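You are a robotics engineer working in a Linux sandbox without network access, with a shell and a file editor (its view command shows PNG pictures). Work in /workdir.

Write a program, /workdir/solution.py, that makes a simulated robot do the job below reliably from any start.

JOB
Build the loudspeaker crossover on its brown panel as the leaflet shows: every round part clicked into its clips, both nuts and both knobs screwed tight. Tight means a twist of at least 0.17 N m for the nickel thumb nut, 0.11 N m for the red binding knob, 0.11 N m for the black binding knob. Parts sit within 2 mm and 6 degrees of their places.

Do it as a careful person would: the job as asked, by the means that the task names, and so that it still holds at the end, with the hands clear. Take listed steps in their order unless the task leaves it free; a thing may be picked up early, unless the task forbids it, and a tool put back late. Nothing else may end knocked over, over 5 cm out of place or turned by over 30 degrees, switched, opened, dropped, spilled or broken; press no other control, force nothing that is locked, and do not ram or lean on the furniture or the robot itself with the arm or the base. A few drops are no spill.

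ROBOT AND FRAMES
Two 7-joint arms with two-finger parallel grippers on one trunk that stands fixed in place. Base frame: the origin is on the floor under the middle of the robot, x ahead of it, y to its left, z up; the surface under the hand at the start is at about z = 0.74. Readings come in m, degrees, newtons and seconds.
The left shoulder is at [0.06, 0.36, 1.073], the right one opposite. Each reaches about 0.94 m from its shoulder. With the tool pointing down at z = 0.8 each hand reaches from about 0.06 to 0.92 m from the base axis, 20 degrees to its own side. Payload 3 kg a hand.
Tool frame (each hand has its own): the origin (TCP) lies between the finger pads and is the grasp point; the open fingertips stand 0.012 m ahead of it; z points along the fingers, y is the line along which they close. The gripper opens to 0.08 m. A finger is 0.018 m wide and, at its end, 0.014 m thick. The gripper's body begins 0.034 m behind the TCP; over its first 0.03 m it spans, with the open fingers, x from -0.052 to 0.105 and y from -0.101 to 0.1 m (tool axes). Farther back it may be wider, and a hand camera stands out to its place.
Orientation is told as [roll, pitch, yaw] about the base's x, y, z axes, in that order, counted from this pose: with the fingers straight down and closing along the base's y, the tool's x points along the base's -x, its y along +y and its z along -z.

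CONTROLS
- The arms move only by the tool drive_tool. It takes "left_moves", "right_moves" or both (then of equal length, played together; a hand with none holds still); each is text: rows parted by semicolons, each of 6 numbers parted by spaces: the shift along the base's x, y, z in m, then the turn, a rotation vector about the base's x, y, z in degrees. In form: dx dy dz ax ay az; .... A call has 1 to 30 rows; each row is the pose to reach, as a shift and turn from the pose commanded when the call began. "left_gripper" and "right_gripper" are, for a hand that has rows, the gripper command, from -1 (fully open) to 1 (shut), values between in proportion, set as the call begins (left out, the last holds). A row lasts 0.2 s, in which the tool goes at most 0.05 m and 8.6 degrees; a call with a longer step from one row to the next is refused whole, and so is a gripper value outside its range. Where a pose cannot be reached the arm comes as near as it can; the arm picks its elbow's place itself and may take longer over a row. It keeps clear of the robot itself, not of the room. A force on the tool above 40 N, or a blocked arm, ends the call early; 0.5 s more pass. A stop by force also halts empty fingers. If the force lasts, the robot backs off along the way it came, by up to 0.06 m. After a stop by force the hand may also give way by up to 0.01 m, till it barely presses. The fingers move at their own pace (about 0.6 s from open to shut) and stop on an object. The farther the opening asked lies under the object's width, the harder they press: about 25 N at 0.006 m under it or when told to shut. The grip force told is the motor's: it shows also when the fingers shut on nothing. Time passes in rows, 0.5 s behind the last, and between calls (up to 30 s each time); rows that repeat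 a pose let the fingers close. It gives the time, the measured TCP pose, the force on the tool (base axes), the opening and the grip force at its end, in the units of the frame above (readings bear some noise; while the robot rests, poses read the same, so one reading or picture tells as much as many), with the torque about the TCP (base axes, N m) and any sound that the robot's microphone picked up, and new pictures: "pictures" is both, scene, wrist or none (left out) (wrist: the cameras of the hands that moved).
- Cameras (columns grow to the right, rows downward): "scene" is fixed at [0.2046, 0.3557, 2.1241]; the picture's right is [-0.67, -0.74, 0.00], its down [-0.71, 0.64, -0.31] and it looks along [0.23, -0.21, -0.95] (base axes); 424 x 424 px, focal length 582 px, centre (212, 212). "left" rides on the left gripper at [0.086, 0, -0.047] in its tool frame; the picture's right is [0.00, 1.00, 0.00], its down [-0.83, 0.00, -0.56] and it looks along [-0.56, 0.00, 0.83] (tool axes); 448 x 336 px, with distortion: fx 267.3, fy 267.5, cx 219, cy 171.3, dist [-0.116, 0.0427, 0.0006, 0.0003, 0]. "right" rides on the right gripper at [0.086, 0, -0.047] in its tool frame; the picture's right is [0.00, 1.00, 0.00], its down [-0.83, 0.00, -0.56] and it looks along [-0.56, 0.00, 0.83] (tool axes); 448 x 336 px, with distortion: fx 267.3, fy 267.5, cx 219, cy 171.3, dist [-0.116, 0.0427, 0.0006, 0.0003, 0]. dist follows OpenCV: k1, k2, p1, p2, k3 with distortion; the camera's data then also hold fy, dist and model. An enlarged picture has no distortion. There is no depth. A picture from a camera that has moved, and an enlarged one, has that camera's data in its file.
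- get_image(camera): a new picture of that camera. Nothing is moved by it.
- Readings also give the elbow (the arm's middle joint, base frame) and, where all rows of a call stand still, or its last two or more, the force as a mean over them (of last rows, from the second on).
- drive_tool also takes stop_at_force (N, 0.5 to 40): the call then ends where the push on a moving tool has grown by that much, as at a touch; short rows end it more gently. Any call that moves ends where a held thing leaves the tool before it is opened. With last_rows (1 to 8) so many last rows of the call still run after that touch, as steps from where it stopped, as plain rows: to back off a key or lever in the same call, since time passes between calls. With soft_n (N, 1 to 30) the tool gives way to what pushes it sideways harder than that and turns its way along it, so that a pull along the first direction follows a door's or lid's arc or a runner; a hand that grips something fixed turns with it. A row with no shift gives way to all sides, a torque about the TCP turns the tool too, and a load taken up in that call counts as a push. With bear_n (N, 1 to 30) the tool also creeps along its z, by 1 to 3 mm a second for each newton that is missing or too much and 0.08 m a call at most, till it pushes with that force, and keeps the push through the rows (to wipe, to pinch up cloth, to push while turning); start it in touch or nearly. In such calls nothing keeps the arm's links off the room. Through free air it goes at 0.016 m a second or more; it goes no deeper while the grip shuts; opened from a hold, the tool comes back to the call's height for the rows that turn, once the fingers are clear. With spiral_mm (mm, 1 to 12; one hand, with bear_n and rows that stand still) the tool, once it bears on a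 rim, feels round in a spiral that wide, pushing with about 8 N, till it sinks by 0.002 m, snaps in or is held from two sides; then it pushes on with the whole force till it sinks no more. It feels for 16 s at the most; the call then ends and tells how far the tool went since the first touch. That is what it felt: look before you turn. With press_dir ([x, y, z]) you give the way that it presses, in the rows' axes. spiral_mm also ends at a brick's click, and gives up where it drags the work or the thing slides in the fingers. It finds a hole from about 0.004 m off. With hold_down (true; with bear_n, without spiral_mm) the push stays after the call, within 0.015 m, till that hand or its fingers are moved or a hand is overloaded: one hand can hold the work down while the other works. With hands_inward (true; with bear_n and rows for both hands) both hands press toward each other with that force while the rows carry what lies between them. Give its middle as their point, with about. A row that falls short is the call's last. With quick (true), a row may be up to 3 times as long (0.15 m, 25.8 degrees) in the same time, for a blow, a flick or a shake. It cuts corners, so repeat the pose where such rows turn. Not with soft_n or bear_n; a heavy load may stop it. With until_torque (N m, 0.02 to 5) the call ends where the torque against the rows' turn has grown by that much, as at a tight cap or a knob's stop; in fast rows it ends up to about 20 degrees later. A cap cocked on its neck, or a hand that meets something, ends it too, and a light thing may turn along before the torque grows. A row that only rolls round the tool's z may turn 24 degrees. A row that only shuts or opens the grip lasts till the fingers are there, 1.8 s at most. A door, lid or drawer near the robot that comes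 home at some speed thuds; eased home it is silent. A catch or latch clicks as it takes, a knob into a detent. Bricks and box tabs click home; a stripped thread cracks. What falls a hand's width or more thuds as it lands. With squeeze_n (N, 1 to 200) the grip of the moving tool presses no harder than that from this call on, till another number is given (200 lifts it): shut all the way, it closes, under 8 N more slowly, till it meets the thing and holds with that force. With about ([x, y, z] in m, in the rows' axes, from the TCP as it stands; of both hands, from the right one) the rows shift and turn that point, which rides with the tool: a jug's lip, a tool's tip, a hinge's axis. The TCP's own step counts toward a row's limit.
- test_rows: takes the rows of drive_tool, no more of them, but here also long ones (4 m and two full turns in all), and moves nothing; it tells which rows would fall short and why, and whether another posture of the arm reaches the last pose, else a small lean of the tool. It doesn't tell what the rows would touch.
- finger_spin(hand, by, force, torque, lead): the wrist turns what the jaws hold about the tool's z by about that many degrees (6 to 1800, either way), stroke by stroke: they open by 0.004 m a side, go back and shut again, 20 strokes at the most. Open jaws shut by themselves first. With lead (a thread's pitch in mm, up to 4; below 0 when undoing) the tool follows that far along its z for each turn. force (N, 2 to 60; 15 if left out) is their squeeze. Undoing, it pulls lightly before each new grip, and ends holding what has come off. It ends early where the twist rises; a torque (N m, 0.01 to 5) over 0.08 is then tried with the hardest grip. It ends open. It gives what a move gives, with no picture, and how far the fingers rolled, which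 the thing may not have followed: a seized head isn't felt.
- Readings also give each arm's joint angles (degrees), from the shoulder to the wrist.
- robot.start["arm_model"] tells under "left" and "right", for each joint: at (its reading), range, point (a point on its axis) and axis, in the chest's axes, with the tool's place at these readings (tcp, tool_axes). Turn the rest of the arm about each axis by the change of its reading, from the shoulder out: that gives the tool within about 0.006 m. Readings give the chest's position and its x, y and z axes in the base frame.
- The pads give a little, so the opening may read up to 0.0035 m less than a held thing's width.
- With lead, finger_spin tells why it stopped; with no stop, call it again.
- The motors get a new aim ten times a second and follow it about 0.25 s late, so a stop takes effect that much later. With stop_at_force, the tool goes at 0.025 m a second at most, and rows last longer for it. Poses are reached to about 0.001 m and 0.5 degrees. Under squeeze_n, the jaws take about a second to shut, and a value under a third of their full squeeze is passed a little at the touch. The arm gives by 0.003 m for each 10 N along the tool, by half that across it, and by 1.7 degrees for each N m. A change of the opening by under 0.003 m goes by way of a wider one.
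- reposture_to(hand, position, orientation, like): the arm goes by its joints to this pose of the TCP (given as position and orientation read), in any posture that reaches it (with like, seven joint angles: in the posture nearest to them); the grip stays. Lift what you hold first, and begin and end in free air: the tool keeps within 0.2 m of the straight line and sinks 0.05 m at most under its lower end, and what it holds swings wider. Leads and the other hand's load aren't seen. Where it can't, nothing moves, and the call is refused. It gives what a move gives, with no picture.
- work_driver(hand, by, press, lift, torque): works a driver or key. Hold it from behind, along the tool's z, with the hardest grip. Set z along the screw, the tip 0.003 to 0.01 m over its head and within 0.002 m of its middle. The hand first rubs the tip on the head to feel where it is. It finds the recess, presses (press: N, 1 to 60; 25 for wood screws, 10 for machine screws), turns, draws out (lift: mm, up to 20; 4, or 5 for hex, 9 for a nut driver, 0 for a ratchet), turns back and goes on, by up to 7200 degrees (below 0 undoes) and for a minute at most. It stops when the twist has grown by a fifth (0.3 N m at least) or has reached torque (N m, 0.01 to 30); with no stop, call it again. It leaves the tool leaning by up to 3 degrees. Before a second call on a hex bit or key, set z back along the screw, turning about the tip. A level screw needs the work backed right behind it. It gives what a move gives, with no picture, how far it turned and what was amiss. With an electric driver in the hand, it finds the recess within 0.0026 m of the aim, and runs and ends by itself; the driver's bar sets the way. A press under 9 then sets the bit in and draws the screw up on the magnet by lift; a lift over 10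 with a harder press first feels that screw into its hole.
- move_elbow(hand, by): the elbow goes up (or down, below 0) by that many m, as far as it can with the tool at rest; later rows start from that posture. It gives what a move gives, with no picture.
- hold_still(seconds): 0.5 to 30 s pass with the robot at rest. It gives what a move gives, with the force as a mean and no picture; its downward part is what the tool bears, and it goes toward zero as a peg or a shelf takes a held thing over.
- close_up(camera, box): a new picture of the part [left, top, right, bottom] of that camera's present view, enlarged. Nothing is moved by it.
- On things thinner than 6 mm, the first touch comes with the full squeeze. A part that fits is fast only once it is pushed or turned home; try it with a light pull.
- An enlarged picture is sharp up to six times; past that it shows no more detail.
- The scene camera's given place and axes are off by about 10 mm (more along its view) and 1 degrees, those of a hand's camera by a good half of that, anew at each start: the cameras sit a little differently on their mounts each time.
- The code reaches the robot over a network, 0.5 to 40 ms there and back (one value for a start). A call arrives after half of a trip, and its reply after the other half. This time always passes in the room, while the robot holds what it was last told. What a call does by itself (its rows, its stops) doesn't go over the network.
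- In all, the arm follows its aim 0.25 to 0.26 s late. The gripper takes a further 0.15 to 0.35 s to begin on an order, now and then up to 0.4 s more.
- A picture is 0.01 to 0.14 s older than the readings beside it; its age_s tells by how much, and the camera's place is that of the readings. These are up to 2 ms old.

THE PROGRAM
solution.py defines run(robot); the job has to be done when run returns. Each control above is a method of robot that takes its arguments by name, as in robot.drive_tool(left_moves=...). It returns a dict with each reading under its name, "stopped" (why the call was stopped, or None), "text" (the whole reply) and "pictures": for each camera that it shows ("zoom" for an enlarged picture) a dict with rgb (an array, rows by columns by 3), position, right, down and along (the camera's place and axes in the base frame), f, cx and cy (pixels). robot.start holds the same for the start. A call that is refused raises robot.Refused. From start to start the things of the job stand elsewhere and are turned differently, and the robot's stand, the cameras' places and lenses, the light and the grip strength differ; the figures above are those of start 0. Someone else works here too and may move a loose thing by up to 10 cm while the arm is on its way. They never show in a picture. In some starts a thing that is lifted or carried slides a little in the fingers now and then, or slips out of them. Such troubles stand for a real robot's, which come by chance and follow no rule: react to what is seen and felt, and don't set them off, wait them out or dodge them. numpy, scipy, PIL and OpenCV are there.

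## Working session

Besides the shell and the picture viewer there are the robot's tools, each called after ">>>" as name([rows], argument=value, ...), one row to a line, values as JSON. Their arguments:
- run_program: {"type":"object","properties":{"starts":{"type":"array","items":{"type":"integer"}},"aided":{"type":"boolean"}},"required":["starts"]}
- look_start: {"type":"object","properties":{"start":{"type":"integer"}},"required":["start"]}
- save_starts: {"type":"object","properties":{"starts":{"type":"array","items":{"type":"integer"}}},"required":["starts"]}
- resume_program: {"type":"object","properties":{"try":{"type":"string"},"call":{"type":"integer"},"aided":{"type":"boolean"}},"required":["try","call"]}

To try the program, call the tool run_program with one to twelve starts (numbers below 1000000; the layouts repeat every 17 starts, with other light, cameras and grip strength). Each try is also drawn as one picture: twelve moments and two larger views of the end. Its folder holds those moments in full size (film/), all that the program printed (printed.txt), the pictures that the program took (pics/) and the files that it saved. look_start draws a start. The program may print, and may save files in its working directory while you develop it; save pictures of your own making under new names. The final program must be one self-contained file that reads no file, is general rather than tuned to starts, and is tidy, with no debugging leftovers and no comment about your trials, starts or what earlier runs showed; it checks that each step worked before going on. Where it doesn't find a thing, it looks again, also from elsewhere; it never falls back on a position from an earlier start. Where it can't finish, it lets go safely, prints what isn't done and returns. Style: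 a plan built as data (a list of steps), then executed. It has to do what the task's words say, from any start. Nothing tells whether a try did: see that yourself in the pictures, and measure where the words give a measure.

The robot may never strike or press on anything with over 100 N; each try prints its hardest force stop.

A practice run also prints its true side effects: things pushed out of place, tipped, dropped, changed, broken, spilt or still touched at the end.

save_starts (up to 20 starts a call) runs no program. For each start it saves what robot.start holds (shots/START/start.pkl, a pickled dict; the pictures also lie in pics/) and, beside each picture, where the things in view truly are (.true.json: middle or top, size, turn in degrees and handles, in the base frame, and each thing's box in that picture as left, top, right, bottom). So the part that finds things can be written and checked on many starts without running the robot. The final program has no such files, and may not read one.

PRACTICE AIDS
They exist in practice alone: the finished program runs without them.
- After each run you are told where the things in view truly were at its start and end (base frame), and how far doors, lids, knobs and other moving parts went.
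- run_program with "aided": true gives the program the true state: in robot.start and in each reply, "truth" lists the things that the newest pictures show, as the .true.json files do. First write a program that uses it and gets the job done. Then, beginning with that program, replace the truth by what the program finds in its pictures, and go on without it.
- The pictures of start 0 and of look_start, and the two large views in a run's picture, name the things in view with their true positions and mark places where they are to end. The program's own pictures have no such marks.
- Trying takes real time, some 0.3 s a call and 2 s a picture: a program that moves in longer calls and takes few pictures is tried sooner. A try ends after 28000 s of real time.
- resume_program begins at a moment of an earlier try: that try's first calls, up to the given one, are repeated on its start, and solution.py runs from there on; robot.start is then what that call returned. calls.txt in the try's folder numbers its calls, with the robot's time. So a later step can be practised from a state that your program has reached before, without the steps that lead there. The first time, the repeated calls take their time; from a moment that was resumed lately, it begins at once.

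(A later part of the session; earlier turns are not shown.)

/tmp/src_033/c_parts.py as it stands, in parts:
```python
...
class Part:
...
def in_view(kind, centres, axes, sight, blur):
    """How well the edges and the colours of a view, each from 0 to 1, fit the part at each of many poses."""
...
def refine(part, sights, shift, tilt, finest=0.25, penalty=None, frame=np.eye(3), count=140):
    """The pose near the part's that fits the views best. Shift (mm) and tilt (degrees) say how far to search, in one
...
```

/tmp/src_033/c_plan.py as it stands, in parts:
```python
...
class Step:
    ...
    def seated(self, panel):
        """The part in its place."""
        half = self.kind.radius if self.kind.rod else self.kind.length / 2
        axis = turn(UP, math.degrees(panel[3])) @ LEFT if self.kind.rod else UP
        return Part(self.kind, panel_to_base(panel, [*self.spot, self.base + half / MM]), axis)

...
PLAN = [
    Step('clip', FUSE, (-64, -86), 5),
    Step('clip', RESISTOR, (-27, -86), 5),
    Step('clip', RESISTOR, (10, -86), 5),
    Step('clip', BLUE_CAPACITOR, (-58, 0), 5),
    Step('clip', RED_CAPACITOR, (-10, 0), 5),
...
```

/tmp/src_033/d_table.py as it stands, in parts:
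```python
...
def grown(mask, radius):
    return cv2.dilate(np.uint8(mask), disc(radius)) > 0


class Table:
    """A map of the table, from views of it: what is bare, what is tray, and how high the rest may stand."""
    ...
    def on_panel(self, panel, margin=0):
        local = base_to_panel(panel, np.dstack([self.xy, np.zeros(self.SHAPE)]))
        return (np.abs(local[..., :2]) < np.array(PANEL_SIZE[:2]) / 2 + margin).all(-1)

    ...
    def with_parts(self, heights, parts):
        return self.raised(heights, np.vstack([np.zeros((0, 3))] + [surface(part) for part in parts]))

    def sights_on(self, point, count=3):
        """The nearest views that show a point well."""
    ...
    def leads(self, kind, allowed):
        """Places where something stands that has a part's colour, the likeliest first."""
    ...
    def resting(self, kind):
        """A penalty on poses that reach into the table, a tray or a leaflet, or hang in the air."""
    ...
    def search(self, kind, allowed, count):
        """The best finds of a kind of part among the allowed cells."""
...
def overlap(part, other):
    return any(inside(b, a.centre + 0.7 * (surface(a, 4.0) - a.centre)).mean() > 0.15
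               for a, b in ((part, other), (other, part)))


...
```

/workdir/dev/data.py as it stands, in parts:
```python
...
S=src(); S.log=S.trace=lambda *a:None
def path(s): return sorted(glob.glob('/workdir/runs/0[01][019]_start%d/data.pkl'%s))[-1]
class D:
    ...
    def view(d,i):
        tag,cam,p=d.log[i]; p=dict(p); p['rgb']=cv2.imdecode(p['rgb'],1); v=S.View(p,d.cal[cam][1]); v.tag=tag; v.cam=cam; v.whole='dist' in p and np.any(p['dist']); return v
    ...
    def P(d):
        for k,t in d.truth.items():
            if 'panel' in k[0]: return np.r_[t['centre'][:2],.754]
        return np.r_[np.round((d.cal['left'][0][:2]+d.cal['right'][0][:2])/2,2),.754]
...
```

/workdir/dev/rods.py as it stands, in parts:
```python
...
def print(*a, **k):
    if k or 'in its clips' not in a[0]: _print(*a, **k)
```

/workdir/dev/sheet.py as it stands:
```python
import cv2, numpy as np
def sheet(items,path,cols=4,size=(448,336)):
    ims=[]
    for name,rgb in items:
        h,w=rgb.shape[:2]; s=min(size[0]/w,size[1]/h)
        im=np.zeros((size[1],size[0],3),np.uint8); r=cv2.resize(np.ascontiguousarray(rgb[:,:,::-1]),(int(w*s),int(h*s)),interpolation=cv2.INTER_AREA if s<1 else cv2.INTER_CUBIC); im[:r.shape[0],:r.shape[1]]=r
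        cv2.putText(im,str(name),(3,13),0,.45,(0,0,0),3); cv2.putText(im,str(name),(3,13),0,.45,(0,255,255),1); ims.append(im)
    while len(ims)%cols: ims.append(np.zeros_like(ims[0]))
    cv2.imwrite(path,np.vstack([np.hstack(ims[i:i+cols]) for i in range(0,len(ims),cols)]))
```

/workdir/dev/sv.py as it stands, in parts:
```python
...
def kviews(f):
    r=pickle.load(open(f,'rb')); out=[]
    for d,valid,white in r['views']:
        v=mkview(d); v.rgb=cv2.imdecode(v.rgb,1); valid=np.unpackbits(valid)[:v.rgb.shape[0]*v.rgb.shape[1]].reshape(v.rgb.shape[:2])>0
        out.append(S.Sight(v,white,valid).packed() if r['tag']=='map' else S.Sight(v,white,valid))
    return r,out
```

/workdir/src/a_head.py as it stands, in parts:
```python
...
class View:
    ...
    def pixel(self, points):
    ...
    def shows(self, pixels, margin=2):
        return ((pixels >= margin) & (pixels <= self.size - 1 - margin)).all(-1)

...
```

```bash
cd /workdir; cat src/e_room.py; grep -n "" runs/035_start106/log.txt | sed -n 1,400p | grep -n -i -E "STEP|TROUBLE|search|found" | cut -c1-260 | head -80
```

```text
# ---------------------------------------------------------------- choosing poses for the hand

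# Points on the hand in mm of the tool frame; a finger's y counts outward from its pad.
FINGER = MM * np.array(
    [(x, y, 12.5) for x in np.linspace(-9, 9, 5) for y in np.linspace(0, 14, 5)] +
    [(x, y, z) for x in (-9, 0, 9) for y, z in ((0, 3), (14, 3), (0, -6), (14, -6), (19, -10), (26, -16))])
BODY = MM * np.array(
    [(x, y, -34 if abs(y) < 80 else -41) for x in (-15, 15) for y in np.linspace(-101, 101, 17)] +
    [(x, y, -43 - max(x - 45, 0) / 4) for x in np.linspace(-52, 105, 14) for y in (-22, 0, 22)] +
    [(x, y, z) for x in (-24, 24) for y in np.linspace(-101, 101, 9) for z in (-62, -95)] +
    [revolved(r, z, t) for r, z in ((50, -75), (60, -150), (60, -220)) for t in np.arange(12) * np.pi / 6])
FINGERTIP = 0.0125
TILTS = np.arange(-35, 56, 5.0)


def fingers(openings):
    one = FINGER + np.multiply.outer(openings, LEFT / 2)[..., None, :]
    return np.concatenate([one, one * [1, -1, 1]], -2)


class Room:
    """How high things stand on the table: known things as they are (exact), spread to the sides by a little (tight) and
    by more (loose), things that may be there (doubtful), and all of them together (highest)."""

    def __init__(self, table, heights):
        self.cells = table.cells
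        self.exact, self.tight, self.loose = (cv2.dilate(np.float32(heights), disc(radius)) for radius in (0, 1, 3))
        self.doubtful = np.float32(table.doubt * (TABLE_Z + UNKNOWN_HEIGHT))
        sides = cv2.dilate(np.float32(table.slope), disc(9)) - 9 * table.STEP * LEAFLET_SLOPE
        self.highest = np.max([self.loose, cv2.dilate(self.doubtful, disc(3)), sides], 0)

    def sunk(self, heights, places, axes, points):
        """How deep points of the tool frame lie in these heights, at each of many poses."""
        spots = places[:, None] + points @ axes.swapaxes(1, 2)
        return heights[self.cells(spots)] - spots[..., 2]

    def crowding(self, places, axes, openings):
        """A cost on poses at which the hand touches things or comes near them."""
        tips = places[:, None] + fingers(openings) @ axes.swapaxes(1, 2)
        at, z = self.cells(tips), tips[..., 2]
        exact = np.clip((self.exact[at] - z).max(1) / MM, 0, 10)
        tight, loose = np.clip((self.tight[at] - z) / MM + 1.4, 0, 4), np.clip((self.loose[at] - z) / MM, 0, 4)
        doubtful = self.doubtful[at] - z > 0.01
        body = np.maximum(self.sunk(self.highest, places, axes, BODY).max(1) / MM + 7, 0)
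        near = 15 * tight.mean(1) + tight.max(1) + 1.5 * loose.mean(1)
        return 2 * exact + near + 12 * doubtful.mean(1) + body ** 2 / 2


@dataclass(eq=False)
class Pose:
    """A pose for a hand; spare is how far short of it the fingers would still find a hold."""
    arm: Arm
    place: np.ndarray
    axes: np.ndarray
    opening: float
    cost: float
    spare: float = 0.0

    def back(self, by):
        return self.place - by * self.axes[:, 2]


def tilted(axes, degrees):
    """Tool axes turned about the line along which the fingers close."""
    return axes @ Rotation.from_rotvec(np.multiply.outer(degrees, LEFT), degrees=True).as_matrix()


def skew(kind, axes):
    """The tilt of the hand that makes a part lie or stand as on the panel, from the part's axis in the tool frame."""
    x, z = axes[..., 0], axes[..., 2]
    angle = np.degrees(np.arctan2(z, x) if kind.rod else np.arctan2(x, -z))
    return np.where(np.abs(axes[..., 1]) > 0.7, 0, angle if kind.sided else wrap(2 * angle) / 2)


def rest_cost(kind, off):
    """A cost on letting a part go that many degrees off its right attitude: it drops back, or stays on its side."""
    off = np.abs(wrap(off) if kind.sided else wrap(2 * off) / 2)
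    return np.minimum((off / (10 if kind.sided else 7)) ** 2, 18 + ((off - 90) / 7) ** 2)


def lean_cost(axes):
    return (np.degrees(np.arccos(np.clip(-axes[..., 2, 2], -1, 1))) / 22) ** 2


def grips(part):
    """Ways to take a part: the tool's axes, the part's width between the pads, a shift along the tool's x, and how far
    before the middle of the part's waist the pads find their first hold."""
    kind, ways = part.kind, []
    level = unit(np.cross(part.axis, UP) + 1e-6 * LEFT)
    across = range(-16, 17, 4) if kind.rod else (-7, -4, -2, 0, 2, 4, 7)
    lines = [(turn(part.axis, angle) @ level, 2 * kind.radius, across) for angle in range(0, 360, 10)]
    for sign, angle in itertools.product((-1, 1), np.radians([0, -10, 10, -20, 20, -30, 30]) if kind.rod else []):
        cos, sin = math.cos(angle), math.sin(angle)
        corner = abs(kind.length / 2 * abs(sin) - kind.radius * cos) / MM if angle else -3
        lines.append((sign * (cos * part.axis + sin * level), kind.length * cos + 2 * kind.radius * abs(sin),
                      [shift for shift in (-10, -7, -4, -2, 0, 2, 4, 7, 10) if abs(shift) + corner < 7.5]))
    for line, width, shifts in lines:
        if abs(line[2]) < 0.6:
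            down = unit(line[2] * line - UP)
            upright = np.c_[np.cross(line, down), line, down]
            for tilt in [np.clip(-skew(kind, upright.T @ part.axis), TILTS[0], TILTS[-1]), *TILTS[1::2]]:
                axes = tilted(upright, tilt)
                for shift in np.array(shifts) * MM:
                    if abs(line @ part.axis) > 0.999:
                        lead = math.sqrt(kind.radius ** 2 - max(abs(shift) - 0.006, 0) ** 2)
                    else:
                        lead = np.ptp(kind.waist[:, 1]) / 2 * MM * (abs(axes[:, 2] @ part.axis) > 0.95)
                    ways.append((axes, width, shift, max(lead - 0.003, 0)))
    return (np.array(column) for column in zip(*ways))


def best_grasp(room, arms, part, seats, step, bias):
    """The best pose in which to take a part, minding what comes after. Seats tells for each arm what it costs to fit
    the part; bias adds the caller's own costs."""
    kind = part.kind
    axes, widths, shifts, leads = grips(part)
    held = part.axis @ axes
    off = skew(kind, held)
    staged = 12 + (rest_cost(kind, off[:, None] - TILTS[1:-1]) + np.abs(TILTS[1:-1]) / 20).min(1)
    square = (np.abs(off) < SQUARE[step.action] - 2) & (np.abs(held[:, 1]) < 0.7)
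    direct = np.where(square & (np.abs(shifts) < (0.005 if kind.rod else 0.0025)), 0.4 * np.abs(off), BARRED)
    diagonal = kind.rod & (widths > kind.length + 1e-6)
    awkward = lean_cost(axes) + (200 if kind.rod else 500) * np.abs(shifts) + 4 * diagonal
    options = []
    for bite in np.unique([*np.maximum(kind.bite - np.array([0, 0.7, 1.4, 2.5, 4, 5, 6.5]) * MM, MM), -MM, -4 * MM]):
        fit = np.flatnonzero(bite + leads > 0.0009)
        if not len(fit):
            continue
        turns, spare = axes[fit], bite + leads[fit] - 0.0005
        places = part.waist() + (bite - FINGERTIP) * turns[..., 2] - shifts[fit, None] * turns[..., 0]
        closed = room.crowding(places, turns, widths[fit] + 0.003) + awkward[fit]
        closed += room.crowding(places - 0.02 * turns[..., 2], turns, widths[fit] + 0.012)
        closed += (1 + kind.sided) * (0.008 / bite if bite > 0 else 8 + 0.004 / spare)
        for play, tax in ((0.014, 0), (0.008, 1.5)):
            costs = closed + room.crowding(places, turns, widths[fit] + play) + tax
            for arm in arms:
                total = costs + arm.strain(places, turns) + np.minimum(direct + seats[arm], staged)[fit]
                total += bias(arm, places, turns)
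                i = total.argmin()
                options.append(Pose(arm, places[i], turns[i], widths[fit][i] + play, total[i], spare[i]))
    return min(options, key=lambda pose: pose.cost)


def best_seat(room, arm, held, seat):
    """The best pose of the tool that brings a held part (given in the tool frame) to its seat."""
    kind = held.kind
    along = math.degrees(math.atan2(seat.axis[1], seat.axis[0]))
    yaws = [along, along + 180] if kind.rod else np.arange(-180, 180, 15)
    axes = tilted(np.array([attitude(yaw=yaw) for yaw in yaws]), skew(kind, held.axis))
    places, openings = seat.centre - axes @ held.centre, np.full(len(axes), 2 * kind.radius + 0.006)
    costs = room.crowding(places + 0.003 * UP, axes, openings) + arm.strain(places, axes) + 0.6 * (1 + axes[:, 0, 0])
    i = (costs + 0.2 * np.linalg.norm(axes - arm.axes, axis=(1, 2))).argmin()
    return Pose(arm, places[i], axes[i], openings[i], costs[i])


def next_seat(arm, held, seat):
    """The pose of the tool that brings a held part to its seat with the least turn of the hand."""
    yaw = lean_and_yaw(arm.axes)[1]
    yaw += wrap(2 * (math.degrees(math.atan2(seat.axis[1], seat.axis[0])) - yaw)) / 2 * held.kind.rod
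    axes = tilted(attitude(yaw=yaw), skew(held.kind, held.axis))
    return Pose(arm, seat.centre - axes @ held.centre, axes, 2 * held.kind.radius + 0.006, 0.0)


def best_rest(room, arms, arm, held, panel):
    """The best pose of the tool in which to set a held part down on the free table before the panel."""
    kind = held.kind
    off = skew(kind, held.axis)
    tilts = np.r_[np.clip(off, TILTS[0], TILTS[-1]), TILTS]
    axes = np.concatenate([tilted(attitude(yaw=yaw), tilts) for yaw in range(-180, 180, 30)])
    lying = axes @ held.axis
    wrong = np.tile(rest_cost(kind, off - tilts) * (abs(held.axis[1]) < 0.7), 12)
    wrong += 4 * (lying @ (LEFT if kind.rod else AHEAD)) ** 2
    openings, options = np.full(len(axes), arm.width + 0.008), []
    ring = 0.05 * np.array([revolved(r, 0, t) for r in (0, 0.4, 0.7, 1) for t in np.arange(16) * np.pi / 8])
    for ahead, left in np.mgrid[-130:-261:-30, -180:181:30].reshape(2, -1).T:
        spot = panel_to_base(panel, [ahead, left, -PANEL_SIZE[2]])
        taken = np.mean(room.highest[room.cells(spot + ring)] > TABLE_Z + 0.002)
        if taken < 0.3:
            places = spot + np.outer(reach_down(kind, lying), UP) - axes @ held.centre
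            remote = sum(100 * max(0.05 - other.slack(spot, TOOL_DOWN), 0) for other in arms) - ahead / 100
            costs = room.crowding(places + 0.002 * UP, axes, openings) + arm.strain(places, axes)
            costs += wrong + 0.5 * lean_cost(axes) + 200 * taken + remote
            i = costs.argmin()
            options.append(Pose(arm, places[i], axes[i], openings[i], costs[i]))
    if not options:
        raise Trouble('there is no free place on the table')
    return min(options, key=lambda pose: pose.cost)
5:5:214/101 found 17 of 17 [('green pow', 0.6)]
6:6:214/101 STEP white speaker fuse (-64, -86)
10:10:239/147 search white speaker fuse [0.4073 0.2083 0.748 ] (array([0.4373, 0.2677, 0.7478]), array([-0.4719, -0.8816,  0.0066]), np.float64(0.6685402989387512))
11:11:239/147 TROUBLE the white speaker fuse is not where it was seen 
26:26:295/208 STEP green power resistor (-27, -86)
34:34:323/236 TROUBLE the green power resistor has slipped in the fingers 
36:36:345/248 search green power resistor [0.5321 0.0037 0.74  ] []
58:58:420/329 TROUBLE the green power resistor does not sit in its place 
71:71:467/374 TROUBLE the green power resistor does not sit in its place 
84:84:516/422 TROUBLE the green power resistor does not sit in its place 
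86:86:629/486 found 5 of 6 [('blue film', 0.61)]
103:103:693/576 TROUBLE the green power resistor does not sit in its place 
119:119:758/637 TROUBLE the green power resistor does not sit in its place 
132:132:805/680 TROUBLE the green power resistor does not sit in its place 
146:146:853/728 TROUBLE the green power resistor does not sit in its place 
149:149:969/795 found 5 of 6 []
163:163:1015/855 TROUBLE the green power resistor does not sit in its place 
179:179:1077/912 TROUBLE the green power resistor does not sit in its place 
192:192:1128/960 TROUBLE the green power resistor does not sit in its place 
206:206:1180/1012 TROUBLE the green power resistor does not sit in its place 
208:208:1293/1068 found 5 of 6 []
221:221:1339/1125 TROUBLE the green power resistor does not sit in its place 
235:235:1389/1177 TROUBLE the green power resistor does not sit in its place 
248:248:1439/1225 STEP green power resistor (10, -86)
250:250:1552/1283 found 4 of 5 []
253:253:1667/1366 found 4 of 5 []
254:254:1667/1366 TROUBLE the green power resistor is nowhere to be seen 
258:258:1785/1460 found 4 of 5 []
260:260:1898/1548 found 4 of 5 []
261:261:1898/1548 TROUBLE the green power resistor is nowhere to be seen 
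265:265:2016/1647 found 4 of 5 []
267:267:2129/1732 found 4 of 5 []
268:268:2129/1732 TROUBLE the green power resistor is nowhere to be seen 
273:273:2250/1839 found 4 of 5 []
275:275:2363/1918 found 4 of 5 []
276:276:2363/1918 TROUBLE the green power resistor is nowhere to be seen 
280:280:2481/2005 found 4 of 5 []
283:283:2596/2086 found 4 of 5 []
287:287:2715/2180 found 4 of 5 []
288:288:2715/2180 TROUBLE the green power resistor is nowhere to be seen 
290:290:2829/2260 found 4 of 5 []
294:294:2947/2355 found 4 of 5 []
295:295:2947/2355 TROUBLE the green power resistor is nowhere to be seen 
297:297:3061/2437 found 4 of 5 []
302:302:3181/2537 found 4 of 5 []
303:303:3181/2537 TROUBLE the green power resistor is nowhere to be seen 
305:305:3295/2613 found 4 of 5 []
309:309:3412/2698 found 4 of 5 []
310:310:3412/2698 TROUBLE the green power resistor is nowhere to be seen 
312:312:3526/2771 found 4 of 5 []
317:317:3644/2861 found 4 of 5 []
319:319:3757/2932 found 4 of 5 []
320:320:3757/2932 TROUBLE the green power resistor is nowhere to be seen 
324:324:3875/3023 found 4 of 5 []
326:326:3988/3096 found 4 of 5 [('blue film', 0.62)]
327:327:3988/3096 TROUBLE the green power resistor is nowhere to be seen 
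332:332:4109/3194 found 4 of 5 []
342:342:    self.attempt(step)
345:345:    self.take(step)
348:348:    part, grasp = self.choose(step)
```

```bash
cd /workdir; sed -n 26,60p runs/035_start106/log.txt | cut -c1-220; cat dev/data.py | head -30; cat > dev/t40.py <<'E'
import sys; sys.path.insert(0,'/workdir/dev')
from sv import *
f=glob.glob('/workdir/runs/'+sys.argv[1])[0]; pt=np.array([float(a) for a in sys.argv[2:5]])
r,sights=kviews(f); P=r['P']; print(P)
T=S.Table(P,sights)
ims=[]
for s in sorted(sights,key=lambda s:np.linalg.norm(s.view.place-pt))[:8]:
    px=s.view.pixel(pt); 
    if not s.view.shows(px[None]).all(): continue
    x,y=np.int32(px); im=cv2.copyMakeBorder(s.view.rgb,100,100,100,100,cv2.BORDER_CONSTANT)[y:y+200,x:x+200]
    ims.append(cv2.resize(im,None,fx=2,fy=2)); print(s.view.place, s.valid[y,x])
while len(ims)%3: ims.append(ims[0]*0)
cv2.imwrite('/workdir/v/a.png',np.vstack([np.hstack(ims[i:i+3]) for i in range(0,len(ims),3)])[...,::-1])
E
python3 dev/t40.py 035_start106/k2829_map.pkl 0.504 0.006 0.761
```

```text
295/208 STEP green power resistor (-27, -86)
295/208 grasp left cost 3.2 [0.4306 0.1385 0.7547] [ 0.  0. -0.] -18.0 held [ 0. -0.  8.]
302/216 look green power resistor 0.75 moved [ 0.5 -0.1 -0.1] [ 0.95 -0.3  -0.01] TRUE err [ 0.1 -0.6 -0.4] tilt 0
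307/222 down False [-0.6 -0.4 -0.1] [-0.2 -0.4  0.4]
311/225 hold 0.74 [ 0.8 -0.5  7.1] skew -0.3 was [0.7 0.  8.1] w 0.013 TRUE err [ 0.  -0.7  0.4] tilt 2
311/225 carry [1.463  3.1047] [  36.7682 -143.2318] -0.3 -52.93005750698882
321/234 track 132 [ 0.1 -0.4  0.  -1.3] 
322/234 hold 0.68 [ 0.7 -0.2  6.9] skew -0.4 was [ 0.8 -0.5  7.1] w 0.013 TRUE err [-0.2 -0.1  0.9] tilt 2
323/236 TROUBLE the green power resistor has slipped in the fingers 
324/237    stop: stopped in row 3 (left hand): the held thing left the tool; the commanded pose is now the measured one
345/248 search green power resistor [0.5321 0.0037 0.74  ] []
345/248 grasp left cost 18.7 [0.7544 0.2982 0.7554] [  0. -10.   0.] 1.0 held [2. 0. 8.]
352/258 look green power resistor 0.68 moved [0.2 0.4 0.1] [ 0.32  0.95 -0.01] TRUE err [-0.  -0.5  0.3] tilt 75
358/266 down False [1.  0.2 0.6] [-0.1  0.4 -0.9]
362/269 hold 0.79 [ 1.4 -0.6  7.7] skew 0.0 was [ 1.4 -0.   7.4] w 0.0516 TRUE err [-0.8 -0.8  0.2] tilt 77
362/269 rest 1.7 [ 0.4008 -0.0314  0.7562] [ 0. -0.  0.] -60.0
362/269 carry [   0.2386 2008.9801] [ -21.4059 -201.4059] -10.3 -11.04023834587889
369/281 hold 0.81 [ 0.2 -0.6  8. ] skew 0.0 was [ 1.4 -0.6  7.7] w 0.0516 TRUE err [ 0.5 -1.4 -0.4] tilt 67
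371/285    stop: stopped in row 7 (left hand): the force on the tool changed by as much as was asked; the commanded pose now lies on the row's line, as far along as th
373/287 grasp left cost 2.4 [ 0.399  -0.0321  0.7539] [ 0. -0.  0.] -168.0 held [0. 0. 7.]
380/294 look green power resistor 0.69 moved [-1.   1.  -0.2] [0.98 0.18 0.  ] TRUE err [-1.  -0.1 -0.3] tilt 67
384/300 down False [ 0.1  0.2 -0.3] [ 0.2  1.3 -0.5]
388/303 hold 0.68 [ 0.4 -0.   7. ] skew -0.2 was [-0.1 -0.   8.2] w 0.0126 TRUE err [-0.1 -0.1  0.4] tilt 69
388/303 carry [1.7303 2.7498] [-142.9762   37.0238] -106.0 -52.981586295403815
397/310 track 100 [0.1 0.1 0.  0.1] 
398/310 hold 0.71 [ 0.6 -0.1  7.3] skew -0.6 was [ 0.4 -0.   7. ] w 0.0126 TRUE err [-0.1 -0.3  0.5] tilt 69
401/313 hold 0.69 [ 0.6 -0.4  7.4] skew -0.4 was [ 0.6 -0.1  7.3] w 0.0126 TRUE err [-0.6 -0.1  1.1] tilt 69
403/315    drive_tool ['heard: snap'] snap
407/320 clip [-0.1 -0.2 13.8] [-2.38 -0.26 22.67] ['snap']
416/329 look green power resistor 0.75 moved [-0.3 -0.  14. ] [ 0.01 -1.   -0.01] TRUE err [-0.6 -0.6  0. ] tilt 71
420/329 track 94 [-0.2  0.1  0.  -0.4] 
420/329 inspect [-0.1 -0.1 14. ] 0.6 True
420/329 TROUBLE the green power resistor does not sit in its place 
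421/332 grasp left cost 1.9 [0.5324 0.0034 0.7844] [ 0.  0. -0.] -90.0 held [-0.   0.   4.4]
427/336 look green power resistor 0.75 moved [-0.1  0.1  0.2] [-0.   -1.   -0.01] TRUE err [-0.6 -0.4  0.3] tilt 71
import pickle, glob, sys, cv2, numpy as np
sys.path.insert(0,'/workdir/dev')
from sheet import sheet
np.set_printoptions(suppress=True,linewidth=200,precision=4)
import importlib.util, types
def src():
    m=types.ModuleType('S'); sys.modules['S']=m
    code=''.join(open(f).read() for f in sorted(glob.glob('/workdir/src/[a-y]_*.py')))
    open('/tmp/S_src.py','w').write(code)
    exec(compile(code,'/tmp/S_src.py','exec'),m.__dict__); return m
S=src(); S.log=S.trace=lambda *a:None
def path(s): return sorted(glob.glob('/workdir/runs/0[01][019]_start%d/data.pkl'%s))[-1]
class D:
    def __init__(d,s):
        d.s=s; raw=pickle.load(open(path(s),'rb')); d.log=raw['log']; d.truth=raw['truth']; d.cal=raw['cal']
    def view(d,i):
        tag,cam,p=d.log[i]; p=dict(p); p['rgb']=cv2.imdecode(p['rgb'],1); v=S.View(p,d.cal[cam][1]); v.tag=tag; v.cam=cam; v.whole='dist' in p and np.any(p['dist']); return v
    def views(d,f): return [d.view(i) for i,(t,c,p) in enumerate(d.log) if f(t,c)]
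    def P(d):
        for k,t in d.truth.items():
            if 'panel' in k[0]: return np.r_[t['centre'][:2],.754]
        return np.r_[np.round((d.cal['left'][0][:2]+d.cal['right'][0][:2])/2,2),.754]
    def off(d,cam): return d.cal[cam][0][:3]-d.P()
KIND={st.kind.name:st.kind for st in S.PLAN}
TABLE=None
def white(d,cam):
    vs=[v for v in d.views(lambda t,c: t in('survey0',) and c==cam) if v.whole]
    c=S.log_colour(vs[0].rgb[20:180,80:370]).reshape(-1,3)
    return np.median(c,0)-np.array([0,-.37,.24])
def truth_part(d,t,cam):
[ 0.5549  0.0886  0.754  -0.033 ]
[ 0.6437 -0.0047  1.0125] True
[ 0.324  -0.0002  1.0139] True
[0.633  0.196  1.0006] True
[0.3341 0.1986 0.9988] True
```

View /workdir/v/a.png

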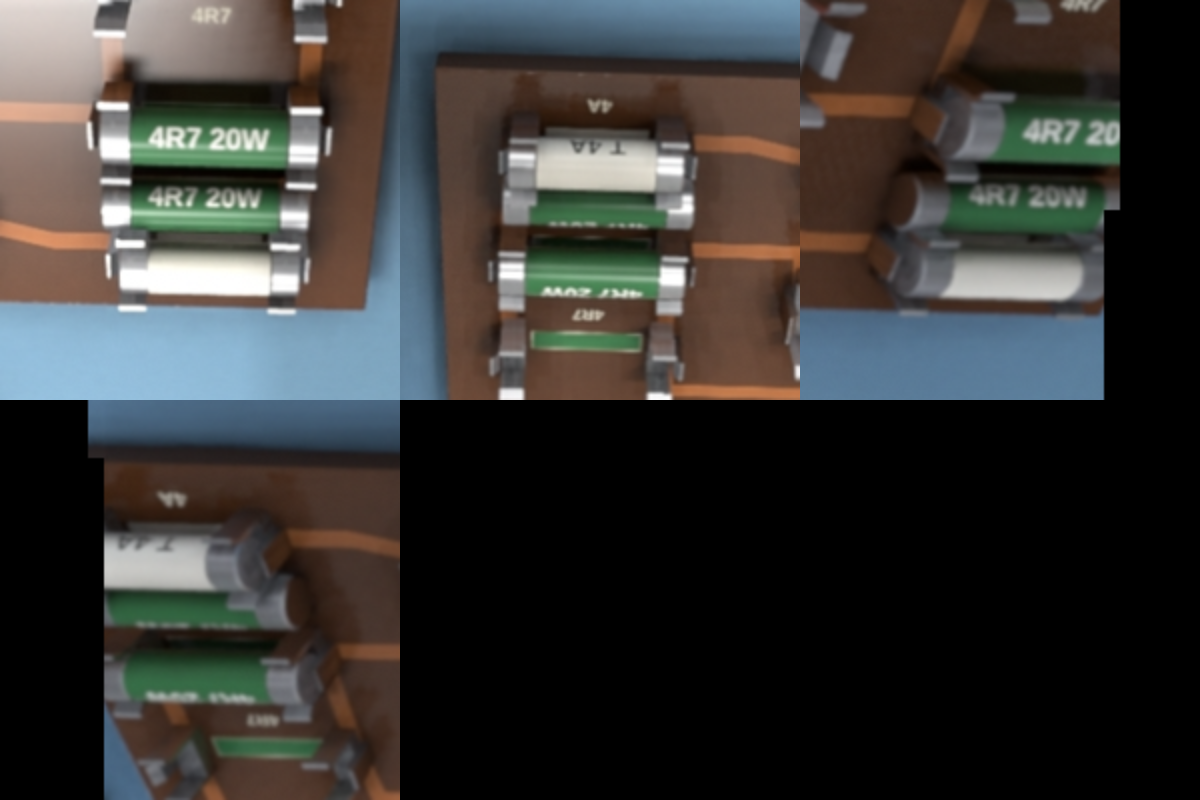

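```bash
cd /workdir; cat > dev/t41.py <<'E'
import sys; sys.path.insert(0,'/workdir/dev')
from sv import *
f=glob.glob('/workdir/runs/'+sys.argv[1])[0]; pt=np.array([float(a) for a in sys.argv[2:5]])
r,sights=kviews(f); P=r['P']
T=S.Table(P,sights); K=S.RESISTOR
known=[s.seated(P) for s in S.PLAN[:2]]
true=S.Part(K,pt,known[0].axis)
ss=T.sights_on(pt); print([s.view.place for s in ss])
p=S.refine(true,ss,2,5,0.5); print('refined',p.centre,p.axis,p.match, T.resting(K)(p.centre[None],p.axis[None]), [S.in_view(K,p.centre[None],p.axis[None],s,.75) for s in ss])
print('overlap',[S.overlap(p,k) for k in known])
for s in T.sights: s.hide(known)
ss=T.sights_on(pt)
p=S.refine(true,ss,2,5,0.5); print('refined hidden',p.centre,p.axis,p.match, [S.in_view(K,p.centre[None],p.axis[None],s,.75) for s in ss])
for s in T.sights: s.hide([])
free = T.top & (T.slope < S.TABLE_Z + 0.012) & (T.with_parts(np.zeros(T.SHAPE), known) == 0)
usual = ~T.on_panel(P, 2) & (np.abs(T.xy[..., 1] - P[1]) < 0.4)
area=free&S.grown(~usual,5)
L=list(T.leads(K,area)); print(len(L),[ (i,l.round(3)) for i,l in enumerate(L) if np.linalg.norm(l-pt[:2])<.03])
for hide in ([],known):
    for s in T.sights: s.hide(hide)
    t=time.time()
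    for q in T.search(K,area,1): print(q.centre,q.axis,round(q.match,2))
    print(time.time()-t)
E
python3 dev/t41.py 035_start106/k2829_map.pkl 0.507 0.005 0.761; sed -n 1,60p src/a_head.py
```

```text
[array([ 0.6437, -0.0047,  1.0125]), array([ 0.324 , -0.0002,  1.0139]), array([0.633 , 0.196 , 1.0006])]
refined [0.5039 0.0049 0.7613] [ 0.0249  0.9997 -0.0012] 0.4889242649078369 [0.] [(array([0.4547], dtype=float32), array([0.4669], dtype=float32)), (array([0.4486], dtype=float32), array([0.5926], dtype=float32)), (array([0.5329], dtype=float32), array([0.464], dtype=float32))]
overlap [False, False]
refined hidden [0.5039 0.0049 0.7615] [0.028  0.9996 0.0043] 0.5364401936531067 [(array([0.4523], dtype=float32), array([0.4668], dtype=float32)), (array([0.5984], dtype=float32), array([0.7498], dtype=float32)), (array([0.5226], dtype=float32), array([0.4595], dtype=float32))]
9 [(0, array([0.503, 0.005])), (1, array([ 0.513, -0.011])), (2, array([0.513, 0.021])), (4, array([0.537, 0.005]))]
[0.5246 0.0034 0.7669] [ 0.0601  0.9982 -0.007 ] 0.57
[0.504  0.0046 0.7674] [ 0.0719  0.9953 -0.0643] 0.5
[0.5215 0.0035 0.7607] [-0.0281 -0.9994  0.0222] 0.49
[0.519  0.0055 0.7552] [-0.0964 -0.9872 -0.1272] 0.44
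[0.5161 0.0025 0.7505] [ 0.0898  0.9865 -0.1372] 0.4
[ 0.5339 -0.0046  0.7559] [ 0.0452  0.9989 -0.0083] 0.38
[0.5666 0.0018 0.7549] [ 0.0672  0.9974 -0.0255] 0.33
1.950624942779541
[0.5255 0.0034 0.7659] [-0.0442 -0.9988 -0.0211] 0.6
[0.4917 0.0048 0.7668] [-0.0377  0.9929 -0.1132] 0.46
[0.5158 0.0017 0.7495] [-0.0439  0.9908 -0.1283] 0.46
[ 0.5357 -0.0048  0.7543] [-0.0277 -0.9995  0.013 ] 0.42
[0.5655 0.002  0.7564] [0.0457 0.9989 0.0094] 0.33
[0.5572 0.0028 0.7546] [-0.0596 -0.9933 -0.0988] 0.33
[0.5627 0.0012 0.7494] [-0.0462 -0.9942  0.0969] 0.3
1.7604007720947266
"""Builds the loudspeaker crossover on its panel.

The hand cameras are calibrated on the panel's print and then map the table. PLAN lists the parts in the leaflet's
order. Each is looked at closely, taken, lined up by the print, fitted by feel and inspected in its place; a step that
goes wrong is tried again.
"""
import copy
import itertools
import math
from collections import Counter
from dataclasses import dataclass, replace

import cv2
import numpy as np
from scipy.linalg import block_diag
from scipy.ndimage import distance_transform_edt, gaussian_filter, grey_closing, map_coordinates
from scipy.spatial.transform import Rotation

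MM = 0.001
AHEAD, LEFT, UP = np.eye(3)
TOOL_DOWN = np.diag([-1.0, 1.0, -1.0])

# The workplace. What is seen on the table but not recognised is taken to stand UNKNOWN_HEIGHT high.
TABLE_Z, TRAY_Z, PANEL_Z = 0.74, 0.752, 0.754
UNKNOWN_HEIGHT = 0.036
LEAFLET_SLOPE, LEAFLET_HEIGHT = 1.4, 0.27

# The panel and its print, in mm from its middle: rings (ahead, left, radius), bars (ahead, left, width, length, RGB).
PANEL_SIZE, TRAY_SIZE = (170, 260, 14), (240, 170)
PANEL_COLOUR = np.array([-0.55, 0.26, -0.14])
RINGS = [(46, 88, 29.45), (50, 8, 22.45), (56, -60, 12.9), (56, -106, 12.9)]
BARS = [(-15, 86, 13, 38, (200, 170, 30)), (-62, 86, 12, 40, (190, 115, 65)), (-10, 0, 10, 32, (170, 45, 50)),
        (-58, 0, 8, 28, (45, 80, 180)), (10, -86, 7, 34, (50, 110, 65)), (-27, -86, 7, 34, (50, 110, 65)),
        (-64, -86, 7, 28, (200, 200, 195))]

# The arms: their give (m for each N), the wrist's build and reach, and poses of the left one, mirrored for the right.
GIVE = np.array([0.15, 0.15, 0.3]) * MM
WRIST_RISE, WRIST_OFFSET, WRIST_REACH = 0.207, 0.088, 0.715
PARKED, READY = (0.33, 0.5, 1.02), (0.55, 0.2, 0.96)
PLAIN_POSTURE = [15, 10, 0, 130, 0, 40, 15]

# Where the cameras look from: (mm aside, distance, lean) to calibrate, (ahead, outward, yaw) to survey and to search.
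CALIBRATION_VIEWS = [(0, 0.25, (0, 0, 0)), (75, 0.19, (0, 0, 0)), (0, 0.23, (14, -12, 0)), (0, 0.23, (0, 0, 70)),
                     (0, 0.23, (0, 0, -70)), (0, 0.23, (-14, -12, 0)), (-75, 0.19, (0, 0, 0))]
SURVEY_VIEWS = [(-0.19, 0.10, 0), (-0.19, 0.32, 0), (0.06, 0.32, 0), (0.13, 0.29, 0), (0.06, 0.10, 0),
                (0.185, 0.10, 180), (0.185, 0.32, 180), (-0.05, 0.32, 180), (-0.05, 0.10, 180)]
SEARCH_VIEWS = [(-0.13, 0.07, 0), (-0.13, -0.07, 0), (0.12, 0.0, 180)]
SURVEY_Z = 0.96
IN_HAND_BOX = (110, 170, 330, 335)

# Grades of a match with the pictures, forces in N, the threads in m, and the cost of a pose that must not be taken.
FAINT, LEAST, LIKELY, SURE = 0.35, 0.5, 0.62, 0.68
SQUEEZE, HARD_SQUEEZE, POST_FORCE, CLIP_FORCES = 30, 35, 6, (14, 28)
PITCH, THREAD = 0.001, 0.0067
BARRED = 1000.0
ATTEMPTS = 20

# What is heard when a part clicks in, comes unclicked or falls far.
SOUNDS = ('snap', 'pop', 'thud')
```

```bash
cd /workdir; cat dev/drops.py; python3 dev/drops.py 2>&1 | tail -45 | cut -c1-230
```

```text
import re,glob
for d in sorted(glob.glob('runs/0[23]*_start*')):
    try: L=open(d+'/log.txt').read().split('\n'); M=open(d+'/moves.txt').read().split('\n')
    except: continue
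    step=''; prev=None; prevl=None
    steps=[(int(l.split('/')[0]),l) for l in L if ' STEP ' in l]
    for l in M:
        m=re.match(r'(\d+) ([\d.]+) ([lr]) (\d+) \[(.*?)\] (\{.*?\}) -> \[(.*?)\] \[(.*?)\] \[(.*?)\] (\S+) (\S+) (\S+) ',l)
        if not m: continue
        n=int(m[1]); w=float(m[11]); f=float(m[12])
        if prev and prev[3]==m[3] and float(prev[12])>15 and float(prev[11])>0.008 and w<float(prev[11])-0.005 and 'gripper' not in m[6]:
            st=[s for k,s in steps if k<=n][-1:] 
            after=[x for x in L if x[:1].isdigit() and int(x.split('/')[0])>=n and (' search ' in x or ' look ' in x or 'thud' in x)][:2]
            print(d[5:],n,st[0].split('STEP')[1][:22] if st else '', '| from',prev[7],'to',m[7],'yaw',m[8].split(',')[2],'rows',m[4],'dt %.1f'%(float(m[2])-float(prev[2])), 'w',w)
            for a in after: print('      ',a[:190])
        prev=m
027_start68 571  iron-cored coil (-62, | from 0.4983, 0.1249, 0.8228 to 0.4989, 0.1246, 0.7981 yaw  -90.0 rows 3 dt 2.6 w 0.0001
       593/500 search iron-cored coil [0.4986 0.1266 0.74  ] (array([0.4955, 0.1264, 0.763 ]), array([ 0.0006, -1.    , -0.0068]), np.float64(0.5308665633201599))
       599/517 look iron-cored coil 0.76 moved [2.8 0.4 7.8] [ 0.   -1.   -0.01] TRUE err [ 0.2  0.8 -0.1] tilt 0
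028_start13 236  red post collar (56,  | from 0.7581, 0.0261, 0.8046 to 0.7088, 0.0271, 0.812 yaw  -54.6 rows 11 dt 2.0 w 0.0001
       257/173 search red post collar [0.7079 0.0285 0.74  ] (array([0.7435, 0.0264, 0.7437]), array([ 0.0052, -0.0154, -0.9999]), np.float64(0.8407137989997864))
       263/179 look red post collar 0.87 moved [0.1 0.8 0.3] [-0.02 -0.02 -1.  ] TRUE err [ 0.7  0.2 -0. ] tilt 0
029_start104 237  white speaker fuse (- | from 0.6646, 0.4108, 0.8119 to 0.5784, 0.1848, 0.8156 yaw  -23.9 rows 17 dt 2.5 w 0.0
       258/177 search white speaker fuse [0.5795 0.1867 0.74  ] (array([0.6217, 0.3214, 0.7587]), array([ 0.9963, -0.0859,  0.0082]), np.float64(0.6415793895721436))
       264/188 look white speaker fuse 0.8 moved [-0.2 -0.   0.4] [ 1.   -0.09 -0.  ] 
029_start106 522  iron-cored coil (-62, | from 0.7192, 0.1652, 0.8238 to 0.5164, 0.1738, 0.826 yaw  -92.8 rows 8 dt 2.3 w 0.0001
       543/442 search iron-cored coil [0.5167 0.1747 0.74  ] (array([0.631 , 0.1652, 0.7659]), array([-0.4025, -0.9154, -0.0028]), np.float64(0.676863317489624))
       549/452 look iron-cored coil 0.68 moved [-0.3 -0.1  0.5] [-0.4  -0.91 -0.  ] 
032_start103 458  iron-cored coil (-62, | from 0.3941, -0.0283, 0.8109 to 0.4986, 0.1827, 0.8224 yaw  -90.7 rows 8 dt 2.5 w 0.0002
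       479/406 search iron-cored coil [0.4977 0.1827 0.74  ] (array([0.4532, 0.1   , 0.7517]), array([-0.1051, -0.9944, -0.011 ]), np.float64(0.703172504901886))
       486/420 look iron-cored coil 0.8 moved [-0.2 -0.3  0.2] [-0.11 -0.99 -0.  ] TRUE err [ 1.  -0.3 -0.1] tilt 30
033_start112 257  white speaker fuse (- | from 0.3989, -0.0683, 0.8015 to 0.497, -0.0969, 0.8142 yaw  -90.1 rows 4 dt 1.4 w 0.0
       258/190    hold_still ['heard: thud, thud'] thud, thud
       283/202 search white speaker fuse [ 0.4964 -0.0975  0.74  ] []
033_start115 342  green power resistor  | from 0.738, 0.2765, 0.8181 to 0.6189, 0.0063, 0.8171 yaw  -90.2 rows 10 dt 2.6 w 0.0001
       364/297 search green power resistor [0.6182 0.0071 0.74  ] []
       485/407 look green power resistor 0.72 moved [ 0.1 -0.1  0.1] [ 0.17 -0.99  0.  ] 
033_start115 545  blue film capacitor ( | from 0.7931, 0.1948, 0.8136 to 0.6466, 0.1287, 0.8154 yaw  -53.1 rows 12 dt 2.3 w 0.0002
       566/482 search blue film capacitor [0.6466 0.1303 0.74  ] (array([0.7314, 0.165 , 0.7476]), array([ 0.9406, -0.3394, -0.0126]), np.float64(0.6003570556640625))
       572/491 look blue film capacitor 0.86 moved [ 0.2 -0.1 -0.1] [ 0.94 -0.33 -0.  ] 
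033_start116 613  iron-cored coil (-62, | from 0.6925, 0.4603, 0.8222 to 0.5761, 0.2305, 0.8288 yaw  -67.9 rows 15 dt 3.2 w 0.0
       634/565 search iron-cored coil [0.5767 0.2328 0.74  ] (array([0.6549, 0.2338, 0.7524]), array([-0.9995,  0.0307,  0.0043]), np.float64(0.6559187769889832))
       640/578 look iron-cored coil 0.82 moved [ 0.  -0.3 -0.3] [-1.    0.03  0.  ] 
033_start117 231  white speaker fuse (- | from 0.4067, 0.1483, 0.8028 to 0.4952, -0.0471, 0.8139 yaw  89.8 rows 11 dt 2.7 w 0.0001
       232/156    hold_still ['heard: thud'] thud
       257/168 search white speaker fuse [ 0.4955 -0.0467  0.74  ] (array([ 0.4792, -0.1439,  0.7464]), array([-0.0174,  0.9997, -0.017 ]), np.float64(0.521534264087677))
033_start118 1156  small air coil (50, 8 | from 0.539, -0.3265, 0.7776 to 0.5396, -0.3265, 0.8184 yaw  -10.0 rows 2 dt 2.9 w 0.0
       1177/1197 search small air coil [ 0.5394 -0.3267  0.74  ] (array([ 0.5362, -0.3341,  0.7618]), array([-0.0278,  0.0139,  0.9995]), np.float64(0.8293954730033875))
       1183/1211 look small air coil 0.93 moved [-0.3 -0.  -0. ] [ 0.03 -0.01  1.  ] 
035_start106 323  green power resistor  | from 0.533, 0.0044, 0.8151 to 0.5327, 0.0029, 0.7893 yaw  -90.2 rows 3 dt 2.8 w 0.0
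       345/248 search green power resistor [0.5321 0.0037 0.74  ] []
       352/258 look green power resistor 0.68 moved [0.2 0.4 0.1] [ 0.32  0.95 -0.01] TRUE err [-0.  -0.5  0.3] tilt 75
035_start112 241  white speaker fuse (- | from 0.5291, 0.2236, 0.8144 to 0.5006, 0.1519, 0.8161 yaw  -0.7 rows 4 dt 1.4 w 0.0
       263/178 search white speaker fuse [0.51  0.151 0.74 ] (array([0.5577, 0.1364, 0.7605]), array([-0.3076,  0.9511, -0.0286]), np.float64(0.5807129144668579))
       269/201 look white speaker fuse 0.78 moved [0.1 0.5 0.4] [-0.28  0.96 -0.03] TRUE err [-0.3 -0.   0.8] tilt 156
035_start115 407  blue film capacitor ( | from 0.7936, 0.194, 0.7662 to 0.733, 0.1693, 0.7801 yaw  0.1 rows 3 dt 4.5 w 0.0
       429/354 search blue film capacitor [0.7335 0.17   0.74  ] (array([0.7383, 0.1721, 0.7475]), array([ 0.9998,  0.0132, -0.0129]), np.float64(0.6830425262451172))
       436/363 look blue film capacitor 0.83 moved [-0.4  0.1  1.4] [ 1.    0.01 -0.02] TRUE err [-1.1  0.2  0.9] tilt 1
035_start34 623  yellow film capacitor | from 0.4332, 0.2283, 0.7821 to 0.4633, 0.2018, 0.7896 yaw  0.4 rows 14 dt 3.7 w 0.0
       644/565 search yellow film capacitor [0.4636 0.2026 0.74  ] (array([0.4558, 0.2049, 0.7596]), array([-0.9504,  0.1646, -0.264 ]), np.float64(0.7107660174369812))
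       654/580 look yellow film capacitor 0.77 moved [ 0.1  0.2 -0.1] [-0.95  0.17 -0.27] TRUE err [-0.1  0.  -0.4] tilt 25
```

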